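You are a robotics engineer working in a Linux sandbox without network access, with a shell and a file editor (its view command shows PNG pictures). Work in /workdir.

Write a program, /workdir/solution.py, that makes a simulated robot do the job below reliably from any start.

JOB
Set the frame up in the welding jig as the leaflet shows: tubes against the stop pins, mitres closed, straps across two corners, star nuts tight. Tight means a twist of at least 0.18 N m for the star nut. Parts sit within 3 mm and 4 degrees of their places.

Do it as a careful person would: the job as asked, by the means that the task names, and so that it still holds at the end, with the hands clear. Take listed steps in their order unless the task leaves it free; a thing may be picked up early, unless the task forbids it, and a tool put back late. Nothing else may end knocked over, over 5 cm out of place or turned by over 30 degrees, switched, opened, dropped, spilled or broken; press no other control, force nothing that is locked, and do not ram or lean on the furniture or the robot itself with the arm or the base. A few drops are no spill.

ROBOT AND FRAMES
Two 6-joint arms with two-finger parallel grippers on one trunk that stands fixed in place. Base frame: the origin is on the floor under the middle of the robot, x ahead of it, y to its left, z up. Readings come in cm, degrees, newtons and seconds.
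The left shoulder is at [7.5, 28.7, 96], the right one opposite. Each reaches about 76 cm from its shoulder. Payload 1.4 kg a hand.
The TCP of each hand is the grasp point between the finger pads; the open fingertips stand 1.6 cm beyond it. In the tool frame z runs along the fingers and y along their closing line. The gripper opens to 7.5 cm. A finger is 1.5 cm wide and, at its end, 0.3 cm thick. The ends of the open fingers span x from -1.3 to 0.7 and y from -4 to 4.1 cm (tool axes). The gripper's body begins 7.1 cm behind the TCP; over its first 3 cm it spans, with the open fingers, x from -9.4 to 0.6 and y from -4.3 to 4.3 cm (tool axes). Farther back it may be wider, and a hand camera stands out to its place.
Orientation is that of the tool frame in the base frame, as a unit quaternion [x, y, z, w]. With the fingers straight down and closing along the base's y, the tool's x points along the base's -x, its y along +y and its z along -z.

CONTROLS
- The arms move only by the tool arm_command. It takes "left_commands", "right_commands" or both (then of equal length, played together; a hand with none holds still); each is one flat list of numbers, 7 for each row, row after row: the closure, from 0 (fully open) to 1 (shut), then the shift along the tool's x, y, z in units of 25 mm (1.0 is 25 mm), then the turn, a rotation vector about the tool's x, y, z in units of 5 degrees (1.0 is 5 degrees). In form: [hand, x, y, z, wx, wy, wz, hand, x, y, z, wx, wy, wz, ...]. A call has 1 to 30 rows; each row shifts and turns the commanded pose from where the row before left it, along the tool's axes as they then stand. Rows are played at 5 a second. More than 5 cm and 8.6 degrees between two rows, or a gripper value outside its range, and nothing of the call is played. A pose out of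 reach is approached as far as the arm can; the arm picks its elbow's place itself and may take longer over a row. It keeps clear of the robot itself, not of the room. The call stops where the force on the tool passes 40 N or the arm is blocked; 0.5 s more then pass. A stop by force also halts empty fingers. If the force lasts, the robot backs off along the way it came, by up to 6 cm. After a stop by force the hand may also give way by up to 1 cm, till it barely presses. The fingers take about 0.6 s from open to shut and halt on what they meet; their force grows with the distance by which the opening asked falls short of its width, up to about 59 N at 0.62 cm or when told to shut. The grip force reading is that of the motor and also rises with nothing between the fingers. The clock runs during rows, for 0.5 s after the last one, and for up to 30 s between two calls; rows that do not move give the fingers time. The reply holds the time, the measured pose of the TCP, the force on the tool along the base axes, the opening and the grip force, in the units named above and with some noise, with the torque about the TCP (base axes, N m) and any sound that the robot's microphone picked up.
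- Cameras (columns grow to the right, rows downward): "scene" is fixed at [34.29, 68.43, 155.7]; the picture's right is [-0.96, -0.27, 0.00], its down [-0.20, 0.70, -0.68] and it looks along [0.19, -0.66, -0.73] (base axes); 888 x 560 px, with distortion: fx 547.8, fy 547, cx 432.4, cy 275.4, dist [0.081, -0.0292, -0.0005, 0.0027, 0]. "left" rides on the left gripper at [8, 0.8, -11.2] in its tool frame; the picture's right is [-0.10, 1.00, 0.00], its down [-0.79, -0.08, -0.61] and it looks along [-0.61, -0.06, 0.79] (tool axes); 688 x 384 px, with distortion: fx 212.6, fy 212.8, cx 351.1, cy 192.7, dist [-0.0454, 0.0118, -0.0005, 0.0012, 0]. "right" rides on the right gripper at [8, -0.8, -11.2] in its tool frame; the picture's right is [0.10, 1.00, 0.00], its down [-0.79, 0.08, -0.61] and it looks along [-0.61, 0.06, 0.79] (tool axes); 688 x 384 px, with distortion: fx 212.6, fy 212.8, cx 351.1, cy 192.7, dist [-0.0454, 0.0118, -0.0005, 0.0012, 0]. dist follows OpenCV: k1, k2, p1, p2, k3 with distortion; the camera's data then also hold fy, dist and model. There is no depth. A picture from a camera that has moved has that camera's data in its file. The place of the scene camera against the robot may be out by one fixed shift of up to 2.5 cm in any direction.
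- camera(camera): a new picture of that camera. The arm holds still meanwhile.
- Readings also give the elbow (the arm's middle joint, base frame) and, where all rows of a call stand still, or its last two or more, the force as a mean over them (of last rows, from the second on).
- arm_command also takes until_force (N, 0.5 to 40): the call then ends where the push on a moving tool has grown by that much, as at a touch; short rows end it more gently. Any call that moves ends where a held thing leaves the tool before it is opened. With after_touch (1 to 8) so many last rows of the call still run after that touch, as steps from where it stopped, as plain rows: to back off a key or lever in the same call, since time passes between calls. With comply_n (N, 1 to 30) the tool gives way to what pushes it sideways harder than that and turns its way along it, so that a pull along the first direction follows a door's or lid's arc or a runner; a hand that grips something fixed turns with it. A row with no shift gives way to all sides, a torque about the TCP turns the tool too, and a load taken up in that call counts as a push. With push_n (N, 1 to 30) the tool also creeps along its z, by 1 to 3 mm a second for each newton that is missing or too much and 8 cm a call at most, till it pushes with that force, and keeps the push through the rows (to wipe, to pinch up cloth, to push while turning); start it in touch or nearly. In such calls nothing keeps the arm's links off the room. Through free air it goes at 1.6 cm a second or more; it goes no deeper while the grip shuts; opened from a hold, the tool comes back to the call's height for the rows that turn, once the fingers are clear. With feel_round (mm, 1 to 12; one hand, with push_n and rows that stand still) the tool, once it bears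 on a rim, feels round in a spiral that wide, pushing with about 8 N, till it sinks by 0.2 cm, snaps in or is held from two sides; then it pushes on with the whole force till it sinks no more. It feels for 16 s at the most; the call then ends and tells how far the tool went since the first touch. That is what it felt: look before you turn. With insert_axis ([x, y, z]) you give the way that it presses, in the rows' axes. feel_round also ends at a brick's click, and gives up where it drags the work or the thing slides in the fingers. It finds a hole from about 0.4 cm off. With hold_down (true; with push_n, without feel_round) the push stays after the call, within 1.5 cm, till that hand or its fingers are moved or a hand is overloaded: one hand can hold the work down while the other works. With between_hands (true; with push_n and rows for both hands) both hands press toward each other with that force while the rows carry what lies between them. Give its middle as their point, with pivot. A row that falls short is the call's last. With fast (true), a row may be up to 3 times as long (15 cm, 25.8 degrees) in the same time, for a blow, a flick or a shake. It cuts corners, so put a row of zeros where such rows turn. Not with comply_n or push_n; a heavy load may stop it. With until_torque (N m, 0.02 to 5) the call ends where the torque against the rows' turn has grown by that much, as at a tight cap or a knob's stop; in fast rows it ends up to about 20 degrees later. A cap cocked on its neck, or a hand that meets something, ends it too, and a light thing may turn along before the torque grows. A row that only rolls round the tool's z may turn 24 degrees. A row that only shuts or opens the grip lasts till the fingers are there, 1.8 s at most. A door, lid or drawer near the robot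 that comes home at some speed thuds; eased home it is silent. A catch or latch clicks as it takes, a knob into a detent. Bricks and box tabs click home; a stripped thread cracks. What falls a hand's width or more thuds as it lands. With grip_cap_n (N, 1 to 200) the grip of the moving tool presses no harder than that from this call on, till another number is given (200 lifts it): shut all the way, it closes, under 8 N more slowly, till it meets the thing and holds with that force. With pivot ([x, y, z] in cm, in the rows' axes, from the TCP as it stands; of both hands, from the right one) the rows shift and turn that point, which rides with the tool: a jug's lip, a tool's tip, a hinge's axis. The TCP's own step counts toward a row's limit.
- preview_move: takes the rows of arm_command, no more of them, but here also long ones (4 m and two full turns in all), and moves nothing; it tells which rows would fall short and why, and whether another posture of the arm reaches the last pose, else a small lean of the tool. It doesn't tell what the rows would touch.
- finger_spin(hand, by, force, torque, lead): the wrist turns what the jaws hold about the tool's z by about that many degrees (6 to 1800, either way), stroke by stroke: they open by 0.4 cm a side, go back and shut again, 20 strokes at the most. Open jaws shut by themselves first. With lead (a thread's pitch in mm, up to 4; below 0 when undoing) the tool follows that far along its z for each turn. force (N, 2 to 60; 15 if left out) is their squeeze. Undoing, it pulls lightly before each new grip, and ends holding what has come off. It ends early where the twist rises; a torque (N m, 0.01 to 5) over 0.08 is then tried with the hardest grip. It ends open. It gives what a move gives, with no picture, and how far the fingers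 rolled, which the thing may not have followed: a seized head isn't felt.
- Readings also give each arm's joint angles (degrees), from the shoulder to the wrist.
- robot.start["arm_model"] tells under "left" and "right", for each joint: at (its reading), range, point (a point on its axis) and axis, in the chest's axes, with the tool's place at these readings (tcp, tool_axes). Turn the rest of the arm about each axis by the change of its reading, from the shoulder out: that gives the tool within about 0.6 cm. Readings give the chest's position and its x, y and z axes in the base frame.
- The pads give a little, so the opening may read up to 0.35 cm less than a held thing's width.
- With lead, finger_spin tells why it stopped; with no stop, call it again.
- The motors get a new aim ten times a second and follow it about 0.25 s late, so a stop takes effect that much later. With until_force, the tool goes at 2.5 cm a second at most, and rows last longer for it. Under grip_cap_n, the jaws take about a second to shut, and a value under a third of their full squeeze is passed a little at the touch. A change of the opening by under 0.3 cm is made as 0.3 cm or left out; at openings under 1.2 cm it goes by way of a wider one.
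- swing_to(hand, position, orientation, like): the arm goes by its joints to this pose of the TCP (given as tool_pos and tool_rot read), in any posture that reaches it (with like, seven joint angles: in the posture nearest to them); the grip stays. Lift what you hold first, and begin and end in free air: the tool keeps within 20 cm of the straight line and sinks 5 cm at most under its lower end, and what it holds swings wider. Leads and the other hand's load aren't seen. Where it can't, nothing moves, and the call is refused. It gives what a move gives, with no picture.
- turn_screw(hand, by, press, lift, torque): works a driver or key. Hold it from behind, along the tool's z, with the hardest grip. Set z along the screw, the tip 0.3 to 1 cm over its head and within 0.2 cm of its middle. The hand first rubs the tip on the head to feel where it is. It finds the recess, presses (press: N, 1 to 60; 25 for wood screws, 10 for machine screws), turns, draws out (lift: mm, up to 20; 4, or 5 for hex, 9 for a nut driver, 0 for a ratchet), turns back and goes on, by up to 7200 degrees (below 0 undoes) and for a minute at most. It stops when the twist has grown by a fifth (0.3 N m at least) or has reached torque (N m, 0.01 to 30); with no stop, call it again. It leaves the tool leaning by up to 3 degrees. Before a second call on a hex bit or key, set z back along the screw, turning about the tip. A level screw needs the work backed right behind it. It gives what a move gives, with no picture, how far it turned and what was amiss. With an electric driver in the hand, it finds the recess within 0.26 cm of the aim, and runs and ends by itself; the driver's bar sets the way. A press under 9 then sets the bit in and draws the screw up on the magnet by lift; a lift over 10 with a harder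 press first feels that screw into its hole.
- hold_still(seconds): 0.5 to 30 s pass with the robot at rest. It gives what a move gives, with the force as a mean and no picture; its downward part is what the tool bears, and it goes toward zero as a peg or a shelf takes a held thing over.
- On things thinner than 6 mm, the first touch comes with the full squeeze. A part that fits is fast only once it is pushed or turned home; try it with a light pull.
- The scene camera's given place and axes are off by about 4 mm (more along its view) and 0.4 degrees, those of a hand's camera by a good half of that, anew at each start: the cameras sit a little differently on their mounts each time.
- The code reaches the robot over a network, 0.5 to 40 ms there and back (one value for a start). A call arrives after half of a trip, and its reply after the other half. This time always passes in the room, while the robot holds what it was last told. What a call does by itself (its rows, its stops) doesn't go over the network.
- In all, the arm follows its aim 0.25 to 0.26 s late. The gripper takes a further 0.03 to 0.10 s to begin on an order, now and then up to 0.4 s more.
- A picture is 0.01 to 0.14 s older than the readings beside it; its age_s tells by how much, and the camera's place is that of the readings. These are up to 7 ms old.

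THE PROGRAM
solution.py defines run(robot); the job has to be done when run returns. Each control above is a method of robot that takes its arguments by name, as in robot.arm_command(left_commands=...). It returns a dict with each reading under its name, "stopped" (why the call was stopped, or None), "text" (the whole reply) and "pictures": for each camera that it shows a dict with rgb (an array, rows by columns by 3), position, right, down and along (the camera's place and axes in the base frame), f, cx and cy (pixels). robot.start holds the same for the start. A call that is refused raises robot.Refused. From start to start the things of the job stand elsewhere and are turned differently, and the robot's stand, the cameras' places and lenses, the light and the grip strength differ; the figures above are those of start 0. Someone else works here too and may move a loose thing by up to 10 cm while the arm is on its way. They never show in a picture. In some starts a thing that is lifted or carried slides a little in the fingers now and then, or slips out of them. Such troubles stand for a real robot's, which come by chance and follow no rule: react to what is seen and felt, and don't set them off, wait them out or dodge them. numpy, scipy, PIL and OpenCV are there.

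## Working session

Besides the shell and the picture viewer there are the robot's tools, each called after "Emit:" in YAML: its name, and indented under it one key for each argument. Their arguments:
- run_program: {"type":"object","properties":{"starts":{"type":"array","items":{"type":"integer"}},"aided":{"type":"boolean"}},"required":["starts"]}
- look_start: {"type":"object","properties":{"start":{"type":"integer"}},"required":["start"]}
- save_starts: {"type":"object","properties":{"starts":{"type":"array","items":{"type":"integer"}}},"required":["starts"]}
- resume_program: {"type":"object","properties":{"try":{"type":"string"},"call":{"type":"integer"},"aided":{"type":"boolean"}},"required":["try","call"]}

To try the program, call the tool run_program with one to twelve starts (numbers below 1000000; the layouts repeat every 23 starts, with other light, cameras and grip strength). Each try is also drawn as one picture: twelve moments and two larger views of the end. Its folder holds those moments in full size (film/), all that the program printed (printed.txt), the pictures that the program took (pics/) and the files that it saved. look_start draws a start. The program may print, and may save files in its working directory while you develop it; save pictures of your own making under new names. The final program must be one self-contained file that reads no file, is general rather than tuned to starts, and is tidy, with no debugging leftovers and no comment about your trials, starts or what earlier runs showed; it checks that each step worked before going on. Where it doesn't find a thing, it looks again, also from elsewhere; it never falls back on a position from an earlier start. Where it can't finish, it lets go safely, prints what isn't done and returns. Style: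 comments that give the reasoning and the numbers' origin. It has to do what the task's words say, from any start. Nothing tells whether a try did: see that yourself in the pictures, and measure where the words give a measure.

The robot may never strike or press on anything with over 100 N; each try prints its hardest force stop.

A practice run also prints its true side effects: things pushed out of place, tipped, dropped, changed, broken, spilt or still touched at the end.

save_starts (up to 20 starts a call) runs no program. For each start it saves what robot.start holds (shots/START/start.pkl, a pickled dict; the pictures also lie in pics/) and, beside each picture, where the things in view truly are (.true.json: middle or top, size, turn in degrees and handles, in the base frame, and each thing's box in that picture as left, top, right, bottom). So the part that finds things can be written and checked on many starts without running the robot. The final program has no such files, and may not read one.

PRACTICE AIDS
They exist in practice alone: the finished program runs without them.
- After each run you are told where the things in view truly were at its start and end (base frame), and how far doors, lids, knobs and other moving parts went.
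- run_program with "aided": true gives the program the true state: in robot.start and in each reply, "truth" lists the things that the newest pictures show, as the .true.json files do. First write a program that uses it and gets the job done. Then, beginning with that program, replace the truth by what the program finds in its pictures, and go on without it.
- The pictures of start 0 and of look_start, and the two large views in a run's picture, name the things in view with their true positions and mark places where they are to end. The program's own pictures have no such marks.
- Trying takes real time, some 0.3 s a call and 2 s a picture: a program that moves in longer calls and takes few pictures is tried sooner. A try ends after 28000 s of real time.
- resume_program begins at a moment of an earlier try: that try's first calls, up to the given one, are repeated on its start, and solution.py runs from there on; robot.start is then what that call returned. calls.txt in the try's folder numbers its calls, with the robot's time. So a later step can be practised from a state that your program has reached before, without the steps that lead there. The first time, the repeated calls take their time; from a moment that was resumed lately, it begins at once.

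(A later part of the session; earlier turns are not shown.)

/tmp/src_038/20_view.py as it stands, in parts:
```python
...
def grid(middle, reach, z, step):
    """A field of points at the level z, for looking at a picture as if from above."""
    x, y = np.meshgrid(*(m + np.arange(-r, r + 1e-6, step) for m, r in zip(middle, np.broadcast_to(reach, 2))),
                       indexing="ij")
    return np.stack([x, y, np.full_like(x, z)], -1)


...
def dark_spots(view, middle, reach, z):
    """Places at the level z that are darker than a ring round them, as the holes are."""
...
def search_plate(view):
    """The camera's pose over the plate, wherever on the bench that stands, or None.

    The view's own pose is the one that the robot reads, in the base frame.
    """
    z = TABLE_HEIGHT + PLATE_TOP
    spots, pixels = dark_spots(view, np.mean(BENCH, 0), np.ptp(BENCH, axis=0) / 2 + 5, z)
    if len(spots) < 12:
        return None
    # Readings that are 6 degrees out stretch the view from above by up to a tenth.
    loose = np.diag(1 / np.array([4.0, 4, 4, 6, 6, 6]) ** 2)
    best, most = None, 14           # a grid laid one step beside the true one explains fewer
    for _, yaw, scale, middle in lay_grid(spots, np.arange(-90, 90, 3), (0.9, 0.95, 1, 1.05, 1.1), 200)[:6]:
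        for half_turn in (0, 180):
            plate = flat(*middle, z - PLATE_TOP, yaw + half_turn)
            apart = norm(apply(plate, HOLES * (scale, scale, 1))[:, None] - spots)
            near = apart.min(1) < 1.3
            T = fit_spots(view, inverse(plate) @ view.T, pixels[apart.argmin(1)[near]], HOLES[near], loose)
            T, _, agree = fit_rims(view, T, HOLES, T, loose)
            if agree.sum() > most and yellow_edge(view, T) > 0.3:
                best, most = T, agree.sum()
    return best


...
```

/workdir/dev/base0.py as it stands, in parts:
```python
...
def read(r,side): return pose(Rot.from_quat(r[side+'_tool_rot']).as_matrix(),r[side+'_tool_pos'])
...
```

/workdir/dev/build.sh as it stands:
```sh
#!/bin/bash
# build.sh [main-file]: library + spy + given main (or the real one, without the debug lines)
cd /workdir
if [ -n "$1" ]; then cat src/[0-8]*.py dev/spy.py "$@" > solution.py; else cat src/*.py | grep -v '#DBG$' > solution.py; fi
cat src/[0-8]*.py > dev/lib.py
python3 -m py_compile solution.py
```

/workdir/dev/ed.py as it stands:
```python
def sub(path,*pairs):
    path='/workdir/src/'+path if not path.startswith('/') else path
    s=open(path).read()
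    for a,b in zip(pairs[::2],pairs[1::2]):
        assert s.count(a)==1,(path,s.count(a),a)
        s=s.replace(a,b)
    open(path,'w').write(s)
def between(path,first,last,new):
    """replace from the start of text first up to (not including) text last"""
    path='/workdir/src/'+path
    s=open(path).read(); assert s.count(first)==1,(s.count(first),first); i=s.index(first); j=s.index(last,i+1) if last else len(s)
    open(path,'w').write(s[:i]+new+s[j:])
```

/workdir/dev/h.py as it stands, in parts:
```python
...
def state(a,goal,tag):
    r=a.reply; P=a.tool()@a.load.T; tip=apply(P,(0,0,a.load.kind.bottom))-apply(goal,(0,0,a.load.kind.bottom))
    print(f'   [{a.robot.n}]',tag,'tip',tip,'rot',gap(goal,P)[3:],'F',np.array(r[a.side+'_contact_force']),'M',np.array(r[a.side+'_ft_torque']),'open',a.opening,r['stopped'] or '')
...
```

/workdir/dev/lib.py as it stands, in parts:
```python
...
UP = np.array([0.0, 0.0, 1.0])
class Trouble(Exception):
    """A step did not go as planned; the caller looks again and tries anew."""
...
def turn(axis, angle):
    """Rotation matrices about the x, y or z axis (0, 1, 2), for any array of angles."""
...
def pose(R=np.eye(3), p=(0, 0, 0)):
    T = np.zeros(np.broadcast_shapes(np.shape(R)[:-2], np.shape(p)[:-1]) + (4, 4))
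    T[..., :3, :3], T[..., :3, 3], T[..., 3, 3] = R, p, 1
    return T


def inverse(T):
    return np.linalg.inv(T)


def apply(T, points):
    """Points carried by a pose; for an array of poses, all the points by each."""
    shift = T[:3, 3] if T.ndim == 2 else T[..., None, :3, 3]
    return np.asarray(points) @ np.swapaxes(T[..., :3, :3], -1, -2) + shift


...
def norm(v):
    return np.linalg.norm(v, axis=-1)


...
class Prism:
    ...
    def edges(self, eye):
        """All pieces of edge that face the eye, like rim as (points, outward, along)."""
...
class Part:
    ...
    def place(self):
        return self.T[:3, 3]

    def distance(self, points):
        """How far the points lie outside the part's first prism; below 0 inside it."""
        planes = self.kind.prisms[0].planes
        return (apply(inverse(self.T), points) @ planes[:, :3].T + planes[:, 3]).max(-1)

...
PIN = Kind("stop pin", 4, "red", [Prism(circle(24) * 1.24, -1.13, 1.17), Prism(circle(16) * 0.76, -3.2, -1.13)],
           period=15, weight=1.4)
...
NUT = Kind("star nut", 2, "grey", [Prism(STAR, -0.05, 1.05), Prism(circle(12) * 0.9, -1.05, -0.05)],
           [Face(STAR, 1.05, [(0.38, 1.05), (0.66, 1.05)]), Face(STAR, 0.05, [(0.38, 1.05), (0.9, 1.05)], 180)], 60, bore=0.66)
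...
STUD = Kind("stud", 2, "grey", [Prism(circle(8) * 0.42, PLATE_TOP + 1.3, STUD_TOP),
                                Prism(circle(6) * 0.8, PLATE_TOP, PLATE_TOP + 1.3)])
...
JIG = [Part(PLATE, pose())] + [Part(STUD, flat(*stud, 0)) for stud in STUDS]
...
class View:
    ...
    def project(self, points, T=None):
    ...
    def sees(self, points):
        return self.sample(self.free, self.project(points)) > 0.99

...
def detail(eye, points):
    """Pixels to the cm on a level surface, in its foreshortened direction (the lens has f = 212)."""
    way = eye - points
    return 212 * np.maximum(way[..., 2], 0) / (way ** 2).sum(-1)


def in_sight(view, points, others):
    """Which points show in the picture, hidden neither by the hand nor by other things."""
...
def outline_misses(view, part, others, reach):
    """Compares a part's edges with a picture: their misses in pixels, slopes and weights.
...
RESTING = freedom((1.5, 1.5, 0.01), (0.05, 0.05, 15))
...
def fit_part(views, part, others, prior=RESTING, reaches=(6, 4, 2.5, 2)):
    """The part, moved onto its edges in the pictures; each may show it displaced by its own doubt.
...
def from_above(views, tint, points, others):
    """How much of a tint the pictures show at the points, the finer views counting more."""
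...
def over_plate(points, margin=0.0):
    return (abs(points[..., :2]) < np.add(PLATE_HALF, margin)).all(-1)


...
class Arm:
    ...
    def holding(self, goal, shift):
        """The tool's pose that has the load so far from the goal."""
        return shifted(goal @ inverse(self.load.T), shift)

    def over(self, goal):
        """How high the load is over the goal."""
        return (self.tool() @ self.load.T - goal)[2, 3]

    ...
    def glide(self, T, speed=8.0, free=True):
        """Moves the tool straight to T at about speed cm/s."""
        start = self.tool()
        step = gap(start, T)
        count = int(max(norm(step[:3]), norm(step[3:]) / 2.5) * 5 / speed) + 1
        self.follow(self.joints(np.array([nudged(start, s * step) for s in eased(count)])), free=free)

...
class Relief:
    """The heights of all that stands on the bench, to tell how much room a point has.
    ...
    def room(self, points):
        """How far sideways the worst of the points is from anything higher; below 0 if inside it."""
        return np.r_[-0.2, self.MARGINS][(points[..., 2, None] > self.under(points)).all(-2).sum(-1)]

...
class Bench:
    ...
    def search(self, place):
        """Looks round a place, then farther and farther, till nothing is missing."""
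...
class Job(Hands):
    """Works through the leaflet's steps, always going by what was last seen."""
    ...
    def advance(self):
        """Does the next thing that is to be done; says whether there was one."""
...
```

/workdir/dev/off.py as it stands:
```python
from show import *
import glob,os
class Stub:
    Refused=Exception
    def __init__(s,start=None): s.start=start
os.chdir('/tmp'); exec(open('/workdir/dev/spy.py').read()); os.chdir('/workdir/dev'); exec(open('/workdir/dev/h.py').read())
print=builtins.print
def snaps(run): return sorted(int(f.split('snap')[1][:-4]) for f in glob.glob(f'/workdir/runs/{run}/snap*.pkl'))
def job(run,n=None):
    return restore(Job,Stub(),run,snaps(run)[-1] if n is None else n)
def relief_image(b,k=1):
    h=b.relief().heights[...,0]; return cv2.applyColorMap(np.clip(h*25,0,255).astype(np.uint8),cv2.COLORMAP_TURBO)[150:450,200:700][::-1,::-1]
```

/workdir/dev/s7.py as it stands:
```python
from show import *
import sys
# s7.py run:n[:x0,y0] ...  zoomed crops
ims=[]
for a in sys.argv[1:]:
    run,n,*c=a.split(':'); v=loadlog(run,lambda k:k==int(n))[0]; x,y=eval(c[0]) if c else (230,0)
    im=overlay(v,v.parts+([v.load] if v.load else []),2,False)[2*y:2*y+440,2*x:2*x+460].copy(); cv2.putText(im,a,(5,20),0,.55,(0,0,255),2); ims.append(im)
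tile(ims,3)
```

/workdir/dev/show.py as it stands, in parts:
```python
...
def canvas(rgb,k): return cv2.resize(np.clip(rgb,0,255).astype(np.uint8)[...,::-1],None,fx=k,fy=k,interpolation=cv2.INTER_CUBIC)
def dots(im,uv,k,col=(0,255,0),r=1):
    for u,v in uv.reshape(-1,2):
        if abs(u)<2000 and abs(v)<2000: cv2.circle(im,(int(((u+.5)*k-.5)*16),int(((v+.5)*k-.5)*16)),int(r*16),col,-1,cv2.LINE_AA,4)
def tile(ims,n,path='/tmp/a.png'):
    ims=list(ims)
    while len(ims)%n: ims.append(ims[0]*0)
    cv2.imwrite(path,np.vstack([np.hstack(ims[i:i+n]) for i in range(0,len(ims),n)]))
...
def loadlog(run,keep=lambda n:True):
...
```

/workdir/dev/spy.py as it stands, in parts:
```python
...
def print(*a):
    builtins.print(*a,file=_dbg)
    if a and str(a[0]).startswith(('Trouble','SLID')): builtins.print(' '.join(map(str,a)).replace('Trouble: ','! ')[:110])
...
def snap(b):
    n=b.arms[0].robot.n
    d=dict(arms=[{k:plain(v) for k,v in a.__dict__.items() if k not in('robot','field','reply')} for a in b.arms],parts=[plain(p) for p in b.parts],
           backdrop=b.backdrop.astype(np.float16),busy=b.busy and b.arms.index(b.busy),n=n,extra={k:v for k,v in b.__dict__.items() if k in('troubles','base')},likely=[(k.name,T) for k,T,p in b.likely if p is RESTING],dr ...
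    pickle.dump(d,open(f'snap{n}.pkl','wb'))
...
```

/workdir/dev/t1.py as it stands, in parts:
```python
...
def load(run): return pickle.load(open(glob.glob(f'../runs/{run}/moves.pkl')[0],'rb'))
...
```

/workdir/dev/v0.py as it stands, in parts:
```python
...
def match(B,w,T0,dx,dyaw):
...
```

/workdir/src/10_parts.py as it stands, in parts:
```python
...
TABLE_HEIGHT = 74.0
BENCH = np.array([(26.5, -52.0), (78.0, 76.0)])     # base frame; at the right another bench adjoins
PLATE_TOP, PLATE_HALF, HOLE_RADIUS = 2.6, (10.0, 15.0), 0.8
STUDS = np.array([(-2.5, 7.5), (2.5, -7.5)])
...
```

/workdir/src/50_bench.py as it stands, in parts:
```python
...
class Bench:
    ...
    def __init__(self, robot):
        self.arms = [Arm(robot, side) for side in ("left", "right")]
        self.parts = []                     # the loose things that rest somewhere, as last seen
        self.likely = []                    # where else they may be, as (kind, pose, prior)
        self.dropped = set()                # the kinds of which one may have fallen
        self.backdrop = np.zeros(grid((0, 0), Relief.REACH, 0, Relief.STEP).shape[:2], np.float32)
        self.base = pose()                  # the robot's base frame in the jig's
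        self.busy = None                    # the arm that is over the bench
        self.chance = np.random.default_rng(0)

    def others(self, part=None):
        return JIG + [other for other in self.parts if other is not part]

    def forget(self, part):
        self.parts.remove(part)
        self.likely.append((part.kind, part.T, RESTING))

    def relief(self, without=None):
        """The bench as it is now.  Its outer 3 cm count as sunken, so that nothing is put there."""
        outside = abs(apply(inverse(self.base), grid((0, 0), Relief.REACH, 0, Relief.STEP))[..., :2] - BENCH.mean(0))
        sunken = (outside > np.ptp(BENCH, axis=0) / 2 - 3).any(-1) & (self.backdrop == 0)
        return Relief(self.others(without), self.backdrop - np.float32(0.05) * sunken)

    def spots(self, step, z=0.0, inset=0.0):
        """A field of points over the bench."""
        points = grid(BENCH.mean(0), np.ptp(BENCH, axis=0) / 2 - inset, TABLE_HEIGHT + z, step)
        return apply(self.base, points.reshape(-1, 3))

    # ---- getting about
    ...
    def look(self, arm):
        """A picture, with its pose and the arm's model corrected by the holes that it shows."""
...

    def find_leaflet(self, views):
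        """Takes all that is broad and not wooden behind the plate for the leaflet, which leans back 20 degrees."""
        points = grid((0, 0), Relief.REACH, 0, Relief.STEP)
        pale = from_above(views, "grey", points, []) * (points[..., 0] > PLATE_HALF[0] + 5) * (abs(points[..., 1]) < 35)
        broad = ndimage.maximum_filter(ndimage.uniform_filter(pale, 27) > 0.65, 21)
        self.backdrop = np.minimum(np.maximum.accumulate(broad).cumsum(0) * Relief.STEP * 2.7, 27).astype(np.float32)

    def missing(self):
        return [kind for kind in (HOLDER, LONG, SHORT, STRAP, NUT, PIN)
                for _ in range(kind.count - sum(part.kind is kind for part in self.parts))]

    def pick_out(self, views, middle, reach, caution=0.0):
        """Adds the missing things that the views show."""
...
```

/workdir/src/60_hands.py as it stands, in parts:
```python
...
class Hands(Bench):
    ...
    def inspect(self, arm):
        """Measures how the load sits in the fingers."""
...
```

```bash
cd /workdir && cat > dev/r2.py <<'EOF'
import glob,re,numpy as np,collections,sys
np.set_printoptions(suppress=True,precision=2,linewidth=200)
S=collections.defaultdict(list); I=collections.defaultdict(list); P=collections.defaultdict(list); Rv=collections.defaultdict(list)
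for f in sorted(sum((glob.glob(f'/workdir/runs/{p}*/dbg.txt') for p in sys.argv[1:]),[])):
    kind=None; rows=open(f).read().split('\n'); tag=f.split('/')[3]
    for i,l in enumerate(rows):
        m=re.match(r'LEG \[(\d+).*?\] [LR] (stop pin|long tube|short tube|strap|star nut)',l)
        if m: kind=m[2]; n=m[1]; first=True
        m=re.match(r'   sight (.*?) \[(.*)\] (\S+) (\S+) (\S+) (\S+)',l)
        if m: S[m[1],'pre' if first else 'post'].append((min(float(m[4]),float(m[5])+.15),tag[4:],n,rows[i+1][:1]=='T')); first=False
        m=re.match(r'   inspect \[(.*)\] (\S+) (\S+) (\S+) (\S+)',l)
        if m: g=np.array(m[1].split(),float); I[kind].append((min(float(m[2]),float(m[3])+.15),tag[4:],n,np.linalg.norm(g[:3]).round(2),np.linalg.norm(g[3:]).round(1)))
        m=re.match(r'   \[(\d+)\] peck tip \[(.*?)\]',l)
        if m and 'seat' in rows[i+1]: P[kind].append((float(re.search(r'tip \[(.*?)\]',rows[i+1])[1].split()[2]),float(m[2].split()[2]),tag[4:],m[1]))
for k,v in sorted(S.items()): v.sort(); print('sight',k,len(v),np.percentile([x[0] for x in v],(5,25,50)),[(round(x[0],2),x[1][5:],x[2],'T'*x[3]) for x in v[:7]])
for k,v in I.items(): v.sort(); print('insp',k,len(v),np.percentile([x[0] for x in v],(5,25,50)),[(round(x[0],2),x[1][5:],x[2]) for x in v[:6]],'\n    biggest',[(float(x[3]),float(x[4]),x[1][5:],x[2]) for x in sorted(v,key=lambda x:-x[3])[:5]])
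for k,v in P.items(): v.sort(); print('seat',k,len(v),np.percentile([x[0] for x in v],(5,50,95)),v[-4:])
EOF
python3 dev/r2.py 038 039 040
```

```text
sight ('long tube', 'post') 75 [0.81 0.89 0.93] [(0.66, '62', '208', ''), (0.78, '63', '187', ''), (0.8, '70', '368', ''), (0.81, '63', '211', ''), (0.81, '66', '258', ''), (0.81, '75', '296', ''), (0.83, '51', '326', 'T')]
sight ('long tube', 'pre') 81 [0.68 0.9  0.94] [(0.3, '62', '256', ''), (0.54, '50', '259', ''), (0.55, '77', '279', ''), (0.59, '46', '418', ''), (0.68, '72', '203', ''), (0.78, '77', '300', ''), (0.79, '51', '259', '')]
sight ('short tube', 'post') 60 [0.7  0.82 0.88] [(0.27, '46', '305', 'T'), (0.61, '47', '263', ''), (0.62, '46', '508', ''), (0.7, '66', '302', ''), (0.74, '63', '283', ''), (0.76, '50', '307', ''), (0.76, '63', '258', '')]
sight ('short tube', 'pre') 74 [0.73 0.88 0.93] [(0.05, '70', '295', 'T'), (0.65, '63', '283', ''), (0.69, '58', '322', ''), (0.72, '66', '317', ''), (0.73, '46', '449', ''), (0.74, '50', '334', ''), (0.79, '57', '228', '')]
sight ('star nut', 'post') 50 [0.45 0.54 0.62] [(0.17, '76', '526', 'T'), (0.44, '77', '458', ''), (0.45, '65', '349', ''), (0.46, '59', '328', ''), (0.48, '59', '354', 'T'), (0.5, '48', '449', 'T'), (0.5, '55', '469', '')]
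sight ('star nut', 'pre') 51 [0.47 0.58 0.62] [(0.39, '76', '619', 'T'), (0.46, '75', '416', ''), (0.46, '76', '633', ''), (0.49, '75', '433', ''), (0.51, '48', '428', ''), (0.53, '63', '370', ''), (0.54, '61', '340', '')]
sight ('stop pin', 'post') 134 [0.51 0.66 0.8 ] [(0.4, '63', '89', ''), (0.47, '76', '167', ''), (0.49, '58', '165', ''), (0.5, '60', '136', ''), (0.5, '64', '71', ''), (0.5, '77', '41', ''), (0.51, '57', '87', '')]
sight ('stop pin', 'pre') 146 [0.46 0.64 0.73] [(0.01, '52', '84', 'T'), (0.03, '72', '56', 'T'), (0.07, '50', '76', 'T'), (0.07, '54', '57', 'T'), (0.07, '76', '72', 'T'), (0.22, '77', '167', 'T'), (0.39, '64', '71', '')]
sight ('strap', 'post') 49 [0.71 0.8  0.82] [(0.05, '68', '327', 'T'), (0.68, '67', '271', ''), (0.7, '63', '322', ''), (0.72, '63', '304', ''), (0.75, '57', '272', ''), (0.75, '76', '416', ''), (0.76, '59', '298', '')]
sight ('strap', 'pre') 52 [0.61 0.8  0.85] [(0.32, '68', '327', ''), (0.58, '76', '436', ''), (0.6, '67', '288', ''), (0.61, '48', '353', ''), (0.72, '58', '326', ''), (0.75, '58', '347', ''), (0.76, '64', '273', '')]
insp stop pin 324 [0.41 0.48 0.55] [(0.26, '68', '80'), (0.33, '75', '212'), (0.36, '47', '147'), (0.36, '77', '41'), (0.36, '77', '41'), (0.37, '77', '41')] 
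    biggest [(0.37, 0.2, '50', '128'), (0.36, 0.1, '50', '128'), (0.24, 0.1, '66', '41'), (0.24, 0.1, '66', '41'), (0.23, 0.1, '66', '41')]
insp short tube 107 [0.51 0.68 0.79] [(0.31, '77', '343'), (0.41, '66', '279'), (0.41, '67', '238'), (0.44, '75', '337'), (0.5, '60', '287'), (0.5, '77', '343')] 
    biggest [(0.19, 1.7, '77', '343'), (0.16, 2.1, '55', '361'), (0.14, 0.4, '60', '217'), (0.13, 0.3, '60', '217'), (0.12, 0.2, '46', '190')]
insp long tube 123 [0.47 0.67 0.76] [(0.34, '76', '313'), (0.42, '76', '313'), (0.44, '51', '259'), (0.44, '51', '259'), (0.46, '46', '259'), (0.46, '68', '269')] 
    biggest [(0.55, 0.5, '47', '216'), (0.55, 0.4, '56', '209'), (0.54, 4.8, '75', '317'), (0.52, 0.3, '56', '209'), (0.48, 0.1, '47', '216')]
insp strap 98 [0.52 0.63 0.67] [(0.31, '68', '327'), (0.38, '68', '327'), (0.47, '48', '353'), (0.47, '67', '288'), (0.48, '67', '288'), (0.53, '67', '271')] 
    biggest [(0.26, 3.8, '55', '434'), (0.21, 1.6, '64', '250'), (0.19, 0.2, '64', '250'), (0.16, 2.4, '67', '288'), (0.16, 2.5, '67', '288')]
insp star nut 100 [0.39 0.46 0.49] [(0.24, '75', '416'), (0.34, '75', '433'), (0.35, '62', '395'), (0.38, '48', '428'), (0.38, '64', '320'), (0.39, '61', '340')] 
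    biggest [(0.21, 0.4, '66', '412'), (0.2, 0.3, '66', '412'), (0.17, 0.2, '61', '340'), (0.15, 0.1, '76', '633'), (0.14, 0.1, '61', '340')]
seat stop pin 122 [-0.09  0.02  0.19] [(0.55, 1.31, 'start63', '110'), (0.57, 1.27, 'start60', '131'), (0.76, 1.45, 'start65', '127'), (0.81, 1.48, 'start76', '67')]
seat strap 42 [-0.06  0.01  0.25] [(0.16, 1.78, 'start58', '339'), (0.25, 2.1, 'start64', '265'), (1.93, 2.05, 'start47', '307'), (1.93, 2.24, 'start67', '312')]
seat star nut 42 [-0.13  0.01  0.19] [(0.18, 0.41, 'start76', '547'), (0.19, 0.18, 'start70', '497'), (0.21, 0.26, 'start62', '390'), (0.22, 0.26, 'start75', '428')]
```

```bash
cd /workdir/dev && grep -A3 -E "LEG \[256" ../runs/039_start62/dbg.txt | cut -c1-200; python3 - <<'EOF'
import pickle
for run,lo,hi in (('039_start62',256,266),('040_start75',200,240),('040_start77',279,286),('040_start68',80,100),('040_start77',167,175)):
    print(run,[e['n'] for e in pickle.load(open(f'/workdir/runs/{run}/log.pkl','rb')) if lo<=e['n']<=hi])
EOF
```

```text
LEG [256 425s cpu41] L long tube p0 t0 [5.08 0.25 3.6 ] lean0 j12 r2.2 [5.25 0.   3.6 ] lean0 j12 r2.2 far tube
   sight long tube [ 0.01  0.54  0.   -0.    0.   -0.  ] 0.01 0.9 0.15 83
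   at grip [ 0.08  0.03 -0.06 -0.1  -0.13  0.02]
   gripped [ 0.04  0.01 -0.02 -0.07 -0.04  0.08] 1.98 56.6
039_start62 [256, 258, 266]
040_start75 [206, 209, 212, 215, 224, 227, 234, 236, 238]
040_start77 [279, 281]
040_start68 [80, 82, 87, 90]
040_start77 [167, 170]
```

```bash
cd /workdir/dev && python3 s7.py 039_start62:258 040_start77:281 040_start68:90 040_start75:215 040_start75:224 040_start75:234
```

```text
(no output)
```

View /tmp/a.png

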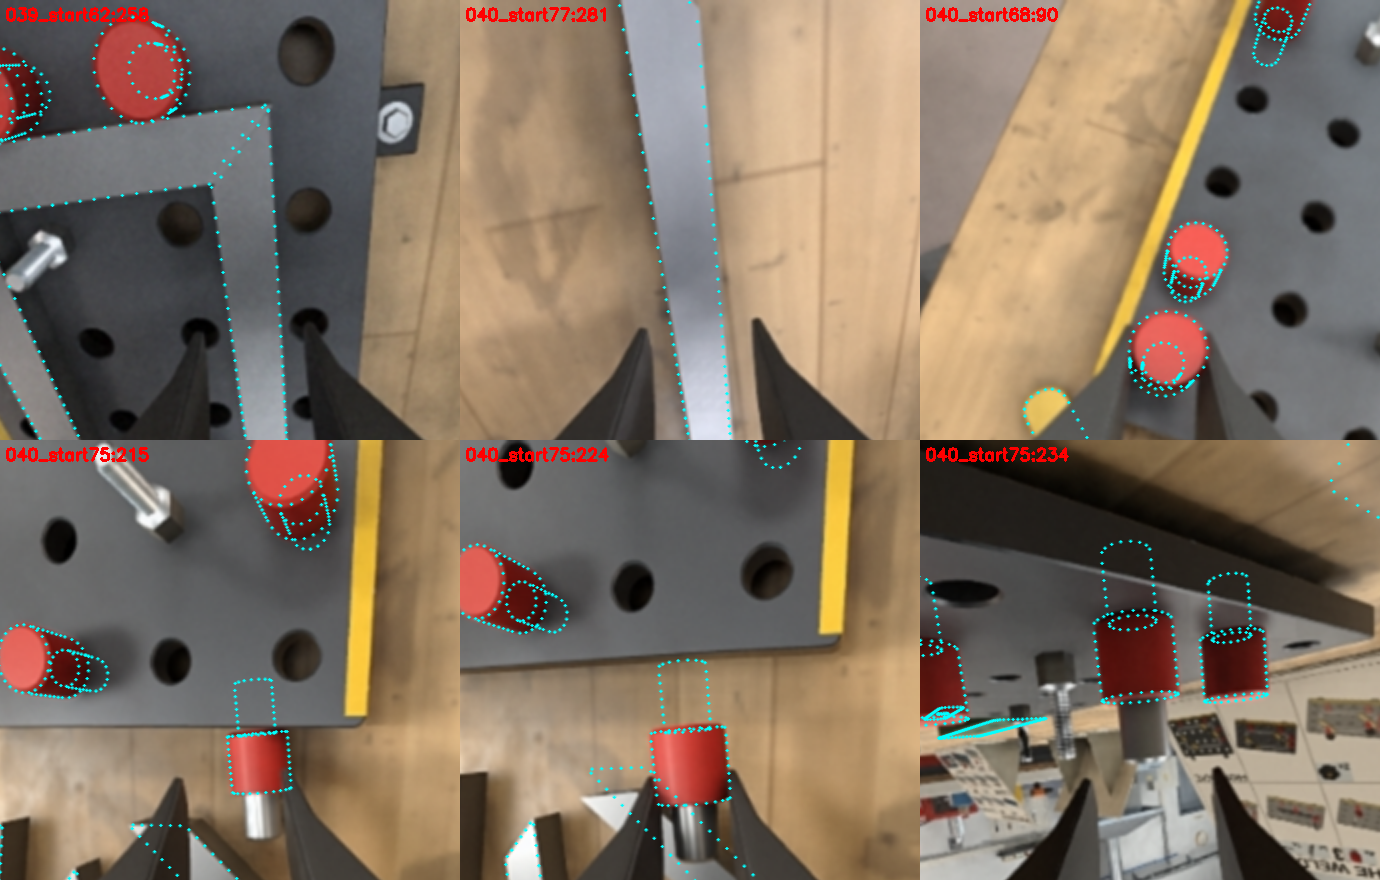

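```bash
cd /workdir/dev && cat > r3.py <<'EOF'
from show import *
import sys,glob
out=[]
for run in sys.argv[1:]:
    L=loadlog(run)
    for v in L:
        if v.load: continue
        for p in v.parts:
            if p.kind is PIN and detail(v.T[:3,3],p.place)>6 and v.sees(p.place[None])[0]:
                o=JIG+[q for q in v.parts if q is not p]
                a=fit_part([v],p,o)
                if a.fit<0.33 or a.seen<20: continue
                b=fit_part([v],Part(PIN,a.T@pose(turn(1,180))),o)
                ev=lambda f:(f.share-.33)*f.seen
                out.append((round(ev(b)-ev(a),1),run[9:],v.n,'lying' if abs(p.T[2,2])<.5 else 'plate' if over_plate(p.place) else 'stand',p.place.round(0).tolist(),round(a.fit,2)))
for k in ('lying','plate','stand'):
    o=sorted([x for x in out if x[3]==k],reverse=True); print(k,len(o),np.percentile([x[0] for x in o],(5,50,95)))
    for x in o[:9 if k!='stand' else 4]: print('   ',*x)
EOF
python3 r3.py 040_start75 040_start77 040_start68 040_start70 040_start72 039_start59 039_start63
```

```text
lying 22 [-15.6   -9.35   2.81]
    8.0 75 79 lying [16.0, -21.0, 1.0] 0.65
    3.0 75 215 lying [-6.0, 16.0, 1.0] 0.6
    -0.7 75 193 lying [-14.0, 26.0, 1.0] 0.53
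    -4.0 75 79 lying [14.0, -17.0, 1.0] 0.77
    -5.3 75 99 lying [14.0, -17.0, 1.0] 0.55
    -5.8 75 114 lying [14.0, -17.0, 1.0] 0.6
    -6.9 75 111 lying [14.0, -17.0, 1.0] 0.65
    -7.0 77 123 lying [2.0, -19.0, 1.0] 0.63
    -7.2 68 61 lying [-2.0, -21.0, 1.0] 0.58
plate 412 [-15.85 -12.7   -2.8 ]
    10.0 75 453 plate [-2.0, 13.0, 4.0] 0.54
    8.9 75 365 plate [-2.0, 12.0, 4.0] 0.71
    6.2 75 412 plate [-2.0, 13.0, 4.0] 0.67
    5.4 75 296 plate [-2.0, 12.0, 4.0] 0.64
    4.3 75 280 plate [-2.0, 12.0, 4.0] 0.59
    3.2 75 278 plate [-2.0, 12.0, 4.0] 0.65
    3.0 75 236 plate [-2.0, 12.0, 4.0] 0.75
    2.8 75 515 plate [-2.0, 13.0, 4.0] 0.7
    2.6 75 385 plate [-2.0, 13.0, 4.0] 0.76
stand 23 [-15.89 -13.5   -8.24]
    -6.5 59 106 stand [21.0, -44.0, 3.0] 0.55
    -8.2 68 64 stand [15.0, -37.0, 3.0] 0.56
    -8.6 72 67 stand [16.0, -13.0, 3.0] 0.79
    -8.7 70 62 stand [9.0, -30.0, 4.0] 0.75
```

```bash
cd /workdir/dev && cat > r4.py <<'EOF'
from show import *
import sys
ims=[]
for run,n,pl,flip in (('040_start75',193,(-14,26),0),('040_start75',215,(-6,16),1),('040_start75',79,(14,-17),0),('040_start75',79,(16,-21),1),('040_start77',123,(2,-19),0),('040_start75',234,(-2,12),1),('040_start75',236,(-2,12),1),('039_start59',106,(21,-44),0)):
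    v=loadlog(run,lambda k:k==n)[0]; p=min(v.parts,key=lambda p:norm(p.place[:2]-pl)); o=JIG+[q for q in v.parts if q is not p]
    a=fit_part([v],Part(PIN,p.T@pose(turn(1,180*flip))),o); a=Part(PIN,a.apparent); k=5
    cam=inverse(a.T)@v.T; pts=np.concatenate([pr.edges(cam[:3,3]) for pr in PIN.prisms],1)[0]; w=apply(a.T,pts); w=w[in_sight(v,w,o+[a])]
    m,J,wt=outline_misses(v,a,o,2); ag=wt/(1+m**2)**1.5; im=canvas(v.rgb,k)
    for uv,g,x in zip(v.project(w),ag,wt): dots(im,uv[None],k,(0,255,0) if g>.5 else (0,255,255) if x>.5 else (255,0,0),2)
    c=(v.project(apply(a.T,(0,0,-1)))*k).astype(int); im=cv2.copyMakeBorder(im,200,200,200,200,0)[c[1]+30:c[1]+370,c[0]+30:c[0]+370].copy(); cv2.putText(im,f'{run[9:]}:{n} {ag.mean():.2f}',(5,20),0,.6,(0,0,0),2); ims.append(im)
tile(ims,4)
EOF
python3 r4.py
```

```text
(no output)
```

View /tmp/a.png

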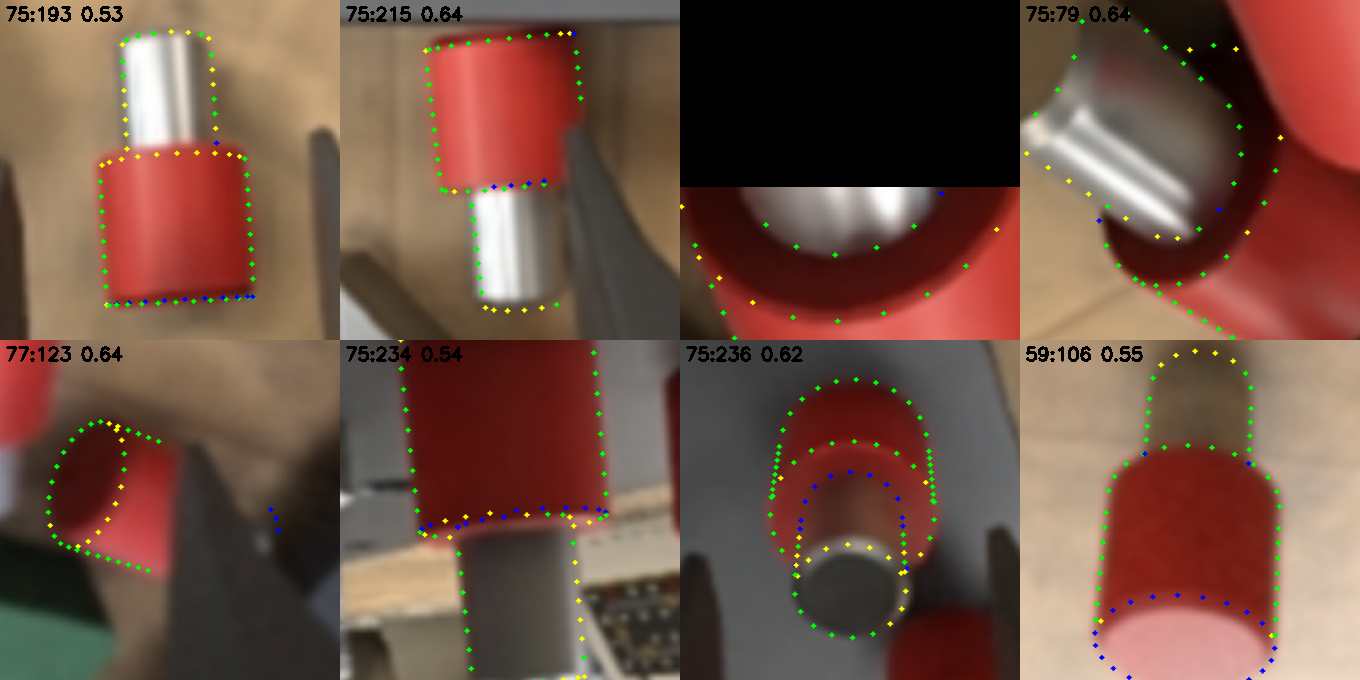

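```bash
cd /workdir/dev && cat > r3.py <<'EOF'
from show import *
import sys,glob
out=[]
for run in sys.argv[1:]:
    L=loadlog(run)
    for v in L:
        if v.load: continue
        for p in v.parts:
            if p.kind is PIN and detail(v.T[:3,3],p.place)>6 and v.sees(p.place[None])[0]:
                if over_plate(p.place) and v.n%3 and 'start75' not in run: continue
                o=JIG+[q for q in v.parts if q is not p]
                a=fit_part([v],p,o)
                if a.fit<0.33 or a.seen<20: continue
                tr=[t for t in v.e['truth'] if t['name']=='red stop pin']
                row=[]
                for reach in (2,3,4):
                    f=[fit_part([v],Part(PIN,a.T@pose(turn(1,k))),o,RESTING,(reach,reach)) for k in (0,180)]
                    row+=[(f[1].share-c)*f[1].seen-(f[0].share-c)*f[0].seen for c in (.2,.35)]
                wrong='start75' in run and (v.n in(215,) or v.n==79 and p.place[0]>15 or v.n>=234 and norm(p.place[:2]-(-2.5,12.5))<1)
                out.append(('lying' if abs(p.T[2,2])<.5 else 'plate' if over_plate(p.place) else 'stand',wrong,row))
for k in ('lying','plate','stand'):
    for w in (0,1):
        o=np.array([x[2] for x in out if x[0]==k and x[1]==w])
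        if len(o): print(k,'wrong' if w else 'right',len(o)); print(np.percentile(o,(0,25,50) if w else (50,97,100),axis=0).round(1))
EOF
python3 r3.py 040_start75 040_start77 040_start68 040_start70 040_start72 039_start59 039_start63 040_start76 040_start66 039_start65
```

```text
lying right 22
[[-11.   -9.2 -12.1 -12.1 -12.7 -11.5]
 [ -2.1  -2.3   0.5   0.7   1.    1.6]
 [  0.1  -1.1   1.2   1.8   1.1   2.8]]
lying wrong 2
[[3.8 3.3 4.8 4.2 5.3 4.4]
 [5.8 4.5 6.9 5.4 7.4 5.8]
 [7.8 5.6 8.9 6.7 9.5 7.1]]
plate right 207
[[ -8.6 -13.5  -8.3 -13.2  -7.9 -12.8]
 [ -1.8  -4.4  -1.5  -4.3  -0.9  -4. ]
 [  0.4  -2.4   1.7  -2.7   4.4  -0.5]]
plate wrong 16
[[ -9.5 -14.4  -8.1 -13.   -8.1 -13. ]
 [  4.4  -0.1   6.6   2.    8.    4.6]
 [  6.6   1.9   9.6   4.6  10.7   5.8]]
stand right 35
[[ -9.9 -14.1  -9.8 -14.2  -9.3 -13.8]
 [ -3.9  -6.7  -2.4  -4.7  -1.9  -4.3]
 [ -0.1  -0.4   1.8   1.4   1.4   1. ]]
```

```bash
cd /workdir/dev && cat > /tmp/e2.py <<'EOF'
from ed import *
# bench in the jig's frame
sub('10_parts.py','''BENCH = np.array([(26.5, -52.0), (78.0, 76.0)])     # base frame; at the right another bench adjoins
''','')
sub('20_view.py','''    spots, pixels = dark_spots(view, np.mean(BENCH, 0), np.ptp(BENCH, axis=0) / 2 + 5, z)''',
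'''    spots, pixels = dark_spots(view, (52, 12), (31, 69), z)         # all that the arms can reach''')
sub('50_bench.py','''        self.base = pose()                  # the robot's base frame in the jig's
''','''        self.area = np.array([(-24.0, -58.0), (32.0, 64.0)])        # the arms' reach, till the bench's edges are seen
''','''        outside = abs(apply(inverse(self.base), grid((0, 0), Relief.REACH, 0, Relief.STEP))[..., :2] - BENCH.mean(0))
        sunken = (outside > np.ptp(BENCH, axis=0) / 2 - 3).any(-1) & (self.backdrop == 0)
''','''        points = grid((0, 0), Relief.REACH, 0, Relief.STEP)[..., :2]
        sunken = ((points < self.area[0] + 3) | (points > self.area[1] - 3)).any(-1) & (self.backdrop == 0)
''','''        points = grid(BENCH.mean(0), np.ptp(BENCH, axis=0) / 2 - inset, TABLE_HEIGHT + z, step)
        return apply(self.base, points.reshape(-1, 3))
''','''        return grid(self.area.mean(0), np.ptp(self.area, axis=0) / 2 - inset, z, step).reshape(-1, 3)
''')
between('50_bench.py','    def find_leaflet(self, views):','    def missing(self):','''    def find_bounds(self, views):
        """Finds the bench's near and left edge and the leaflet, by what is broad and not wooden."""
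        points = grid((0, 0), Relief.REACH, 0, Relief.STEP)
        x, y, pale = points[:, 0, 0], points[0, :, 1], from_above(views, "grey", points, [])
        self.area[0, 0] = x[(np.median(pale[:, abs(y) < 45], 1) > 0.5) & (x < 0)].max(initial=self.area[0, 0])
        self.area[1, 1] = y[(np.median(pale[abs(x) < 20], 0) > 0.7) & (y > 45)].min(initial=self.area[1, 1])
        # The leaflet stands behind the plate, is 27 cm high and leans back by 20 degrees.
        pale *= np.outer(x > PLATE_HALF[0] + 5, abs(y) < 35)
        broad = ndimage.maximum_filter(ndimage.uniform_filter(pale, 27) > 0.65, 21)
        self.backdrop = np.minimum(np.maximum.accumulate(broad).cumsum(0) * Relief.STEP * 2.7, 27).astype(np.float32)

    def missing(self):''')
EOF
cat ed.py
```

```text
def sub(path,*pairs):
    path='/workdir/src/'+path if not path.startswith('/') else path
    s=open(path).read()
    for a,b in zip(pairs[::2],pairs[1::2]):
        assert s.count(a)==1,(path,s.count(a),a)
        s=s.replace(a,b)
    open(path,'w').write(s)
def between(path,first,last,new):
    """replace from the start of text first up to (not including) text last"""
    path='/workdir/src/'+path
    s=open(path).read(); assert s.count(first)==1,(s.count(first),first); i=s.index(first); j=s.index(last,i+1) if last else len(s)
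    open(path,'w').write(s[:i]+new+s[j:])
```

```bash
cd /workdir/dev && python3 - <<'EOF'
s=open('/tmp/e2.py').read()
s=s.replace("""astype(np.float32)

    def missing(self):''')""","""astype(np.float32)

''')""")
s+=r'''
sub('50_bench.py',"""            self.find_leaflet(views)
            self.base = arm.base @ inverse(arm.mount)
""","""            self.find_bounds(views)
""")
between('50_bench.py',"        # One arm's readings give the base's heading","        self.pick_out(views, (5, 0), (27, 58))\n        if","        self.find_bounds(views)\n")
sub('70_job.py','self.spots(6, 0, 7)','self.spots(6, 0, 5.5)')
# thresholds by kind
sub('25_find.py',"""# A thing that is there has a fit of 0.4 to 0.95, and where it has gone the fit is under 0.2.
FOUND, STILL_THERE = 0.38, 0.27
""","",
"""    least = FOUND if kind in (PIN, NUT) else 0.5         # long straight edges are everywhere, but easy to see
    return found[0][0] if found and found[0][0].fit > least + caution else None""",
"""    if found:
        part, prior, best = found[0]
        part = fit_either_way(best, part, others, prior, (2,))
        return part if is_there(part, 0.05 + caution) else None""",
"""def from_above(views""",'''+"'''"+r'''def fit_either_way(views, part, others, *how):
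    """Like fit_part, but a pin is also tried end for end, as its head looks the same both ways."""
    fitted = fit_part(views, part, others, *how)
    if part.kind is PIN:
        flipped = fit_part(views, Part(PIN, fitted.T @ pose(turn(1, 180))), others, *how)
        # Edges that are found count for a pose, the others a little against it, and hidden ones not at all.
        if (flipped.share - 0.2) * flipped.seen > (fitted.share - 0.2) * fitted.seen + 2:
            return flipped
    return fitted


def is_there(part, caution=0.0):
    """Whether a fit is good enough.

    Round things fit from 0.4 up and 0.3 at most where they are not.  Straight edges are easier
    to see, from 0.55 up, but half of them still match when the thing is shifted along itself.
    """
    return part.fit > (0.33 if part.kind in (PIN, NUT) else 0.45) + caution


def from_above(views'''+"'''"+r''',
"""    if any(other.kind is not STUD and other.distance(part.place) < 0 for other in others):
""","""    middle = apply(part.T, part.kind.prisms[0].corners.mean(0))     # which lies 5 mm deep in the thinnest part
    if any(other.kind is not STUD and other.distance(middle) < 0.33 for other in others):
""",
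"""    seen &= width > 0.015           # a mitre that is quite shut tells nothing
""","""    shut = width < 0.015            # where no seam shows, the tube reaches right up to the next
    begin[shut], width[shut] = apart[shut], 0.015
""")
sub('50_bench.py',"""seen = sharp and fit_part(sharp, part, self.others(part))""","""seen = sharp and fit_either_way(sharp, part, self.others(part))""",
"if seen.fit > STILL_THERE:","if is_there(seen):")
sub('60_hands.py',"""        seen = fit_part([view], part, self.others(part))
        print("   sight""","""        seen = fit_either_way([view], part, self.others(part))
        print("   sight""",
"""        if seen.fit < STILL_THERE:
            self.forget(part)
            raise Trouble(f"the {part.kind.name} is not where it should be")
        part.T = seen.T
""","""        if not is_there(seen):
            self.forget(part)
            raise Trouble(f"the {part.kind.name} is not where it should be")
        before, part.T = part.T, seen.T
        if before[:3, 2] @ seen.T[:3, 2] < 0:
            raise Trouble(f"the {part.kind.name} is the other way round")
""",
"""                # Should it stick on the way down, it drops the rest by itself when it is let go.
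                arm.glide(arm.holding(goal, -0.3 * UP), 4, free=False)
                state(arm, goal, "seat")  #DBG
                arm.load.lifted = False
                return
            arm.glide(arm.holding(goal, (depth + 0.6) * UP + aside), 4, free=False)
            if tried % 3 == 1:
                self.inspect(arm)
""","""                arm.glide(arm.holding(goal, -0.3 * UP), 4, free=False)
                state(arm, goal, "seat")  #DBG
                # The motors' readings miss how the arm bends under the push; the plate's holes show it.
                self.look(arm)
                state(arm, goal, "seen")  #DBG
                if arm.over(goal) < depth - 0.7:        # from there it drops the rest by itself
                    arm.load.lifted = False
                    return
                looked = True
            arm.glide(arm.holding(goal, (depth + 0.6) * UP + aside), 4, free=False)
            if looked or tried % 3 == 1:
                self.inspect(arm)
""")
sub('60_hands.py',"""            if arm.over(goal) < depth - 0.4:
""","""            if looked := arm.over(goal) < depth - 0.4:
""","""                looked = True
""","")
sub('70_job.py',"if seen.share < STILL_THERE:","if not is_there(seen):")
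'''
open('/tmp/e2.py','w').write(s)
EOF
cp -r /workdir/src /tmp/src_040 && PYTHONPATH=. python3 /tmp/e2.py && sed -i 's/find_leaflet/find_bounds/g' h.py && sed -i "s/k in('troubles','base')/k in('troubles','area')/" spy.py && cd .. && dev/build.sh dev/h.py dev/j.py && grep -n -E "BENCH|self\.base\b|STILL_THERE|FOUND" src/*.py; sed -n '/def enter/,/does not go in/p' src/60_hands.py
```

```text
src/30_arm.py:77:        self.base = self.mount                   # the mount in the jig's frame, once that is found
src/30_arm.py:115:        return nudged(self.base, errors[MOUNT]) @ forward(q + self.bent(q, errors))
src/30_arm.py:123:        true = backward(inverse(nudged(self.base, self.errors[MOUNT])) @ T)
src/30_arm.py:129:        ahead = apply(inverse(self.base) @ T, [WRIST, self.camera[:3, 3], (0, 0, 0)])
src/30_arm.py:187:        self.base = inverse(flat(seen[0, 3], seen[1, 3], TABLE_HEIGHT, heading(seen[:3, 0]))) @ self.mount
    def enter(self, arm, goal, depth):
        """Joins a pin and its hole, or a hole and its stud, which meet depth over the goal.

        A push of 9 mm beyond the touch is only 3 N, yet its friction keeps the soft arm from
        sliding sideways.  So it lifts again and tries beside.
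        """
        mouth = apply(arm.load.T, arm.load.kind.bottom * UP)
        for tried, aside in enumerate(PECKS):
            arm.settle(arm.holding(goal, (depth + 0.35) * UP + aside), 0.07, mouth)
            state(arm, goal, "above")  #DBG
            arm.glide(arm.holding(goal, (depth - 0.9) * UP + aside), 4, free=False)
            state(arm, goal, "peck")  #DBG
            if looked := arm.over(goal) < depth - 0.4:
                arm.glide(arm.holding(goal, -0.3 * UP), 4, free=False)
                state(arm, goal, "seat")  #DBG
                # The motors' readings miss how the arm bends under the push; the plate's holes show it.
                self.look(arm)
                state(arm, goal, "seen")  #DBG
                if arm.over(goal) < depth - 0.7:        # from there it drops the rest by itself
                    arm.load.lifted = False
                    return
            arm.glide(arm.holding(goal, (depth + 0.6) * UP + aside), 4, free=False)
            if looked or tried % 3 == 1:
                self.inspect(arm)
        raise Trouble(f"the {arm.load.kind.name} does not go in")
```

```bash
cd /workdir/dev && sed -i 's/apart\[shut\], 0.015/apart[shut], 0.03/' ../src/25_find.py && ./build.sh dev/h.py dev/j.py && cat > r5.py <<'EOF'
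from off import *
import sys,time
def tele(b,leg,place):
    start,which,grip,end=leg; start.part.T=end.part.T.copy(); b.log.append(('LR'[which]+start.part.kind.name[:2].replace('st',{'stop pin':'p','strap':'s','star nut':'n'}.get(start.part.kind.name,'')))+('' if place else str(end.part.place[:2].round().astype(int).tolist()).replace(' ',''))+(f'!{min(s.room[grip,s.cost[which,grip].argmin()] for s in (start,end))}' if min(s.room[grip,s.cost[which,grip].argmin()] for s in (start,end))<.2 else ''))
Job.carry=tele; Job.check_jig=lambda b:None; Job.tighten=lambda b,p:setattr(p,'tight',True)
def shove(b,p): b.log.append('SHOVE '+p.kind.name); raise Trouble
Job.shove=shove
for run in sys.argv[1:]:
    run=run.split('/')[-1]
    try: b=job(run,snaps(run)[0])
    except Exception as e: print(run,e); continue
    b.area=np.array([(-24.0, -58.0), (32.0, 64.0)]); b.find_bounds(loadlog(run,lambda n:n<=snaps(run)[0])); b.log=[]; t=time.time()
    try:
        while b.advance(): pass
    except Trouble: pass
    print(run[9:],int(run[9:])%23,b.area.ravel()[[0,3]],len(b.log),' '.join(x for x in b.log if len(x)>3),round(time.time()-t))
EOF
(python3 r5.py ../runs/040_* > /tmp/o1 &  python3 r5.py ../runs/039_* ../runs/038_start{46,47,48,50,51,55,56,57} > /tmp/o2; wait); cat /tmp/o1 /tmp/o2
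```

```text
66 20 [-20.2  60.8] 15 Rp[-8,-12] Rp[-8,-12] Rn[-15,-22] 15
67 21 [-20.2  60.2] 13 Rp[-8,-12] 8
68 22 [-20.2  60. ] 16 Rp[-8,-12] Rp[-8,-12] Llo[-15,14] Rs[-15,-10] 21
70 1 [-20.2  60. ] 15 Rp[-8,-2] Rp[-15,-10] Llo[-15,-4] 16
72 3 [-20.4  60.4] 13 Rs[-15,-16] 9
75 6 [-20.2  60.4] 13 Lp[-3,32] 21
76 7 [-20.2  60. ] 16 Rp[-8,-12] Llo[-15,-4] Rn[-15,-28] Rn[-15,-28] 19
77 8 [-20.2  60.6] 15 Rp[-15,-10] Llo[-15,32] Lsh[-15,-4] 19
58 12 [-20.2  60.2] 14 Llo[-15,-4] Rn[-15,-22] 9
59 13 [-2.2 60.2] 13 Rp[-8,-12] 8
60 14 [-7.2 60.2] 13 Rp[-8,-12] 8
61 15 [-7.6 60. ] 14 Llo[-2,32] Lsh[4,26] 6
62 16 [-20.2  60.2] 14 Rp[-8,-12] Rn[-15,-22] 11
63 17 [-20.2  60. ] 13 Rp[-8,-12] 10
64 18 [-20.6  60.2] 15 Rp[-8,-12] Llo[-15,-10] Rs[-15,-16] 13
65 19 [-20.2  60.2] 15 Rp[-8,-12] Lsh[-15,8] Rn[-15,-28] 16
46 0 [-20.4  60.2] 15 Lsh[-15,38] Llo[-15,-4] Rs[-15,-4] 13
47 1 [-20.2  60.4] 15 Rp[-8,-2] Rp[-15,-10] Llo[-15,-4] 17
48 2 [-20.2  60.2] 15 Rp[-15,-34] Llo[-15,-16] Rs[-15,-22] 14
50 4 [-20.2  60.2] 15 Rp[-8,-12] Rp[-15,-10] Rn[-15,-22] 19
51 5 [-20.2  60.2] 14 Rp[-8,-12] Rn[-15,-22] 10
55 9 [-20.2  60.2] 16 Rp[-8,-12] Llo[-15,-22] Llo[-15,-22] Lsh[-15,-4] 19
56 10 [-20.2  60. ] 17 Rp[-8,-12] Rp[-8,-12] Llo[-15,-4] Rs[-15,-16] Rn[-15,-22] 17
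57 11 [-20.2  60.4] 12  3
```

```bash
cd /workdir/dev && PYTHONPATH=. python3 -c "
from ed import *
sub('50_bench.py','> 0.5) & (x < 0)].max(','> 0.7) & (x < -13)].max(')" && ./build.sh dev/h.py dev/j.py && cat > r6.py <<'EOF'
from off import *
import sys
o=[]
for run in sys.argv[1:]:
    run=run.split('/')[-1]; b=job(run,snaps(run)[0]); L=loadlog(run,lambda n:n<=snaps(run)[0]); r=[]
    for k in (3,len(L)):
        b.area=np.array([(-24.0, -58.0), (32.0, 64.0)]); b.find_bounds(L[:k]); r+=b.area.ravel()[[0,3]].round(1).tolist()
    o.append(r)
print(np.array(o).T)
EOF
python3 r6.py ../runs/039_* ../runs/040_*
```

```text
[[-24.  -24.  -24.  -24.  -24.  -21.6 -24.  -24.  -21.4 -20.2 -20.4 -20.2 -24.  -24.  -20.4 -20.6]
 [ 64.   64.   64.   64.   64.   64.   64.   64.   64.   64.   64.   64.   64.   64.   64.   64. ]
 [-20.4 -20.4 -20.4 -20.2 -21.6 -20.4 -21.2 -20.8 -20.4 -20.2 -20.2 -20.2 -20.6 -20.4 -20.4 -20.2]
 [ 60.2  60.2  60.2  60.   60.2  60.   60.2  60.2  60.8  60.2  60.   60.   60.4  60.4  60.   60.6]]
```

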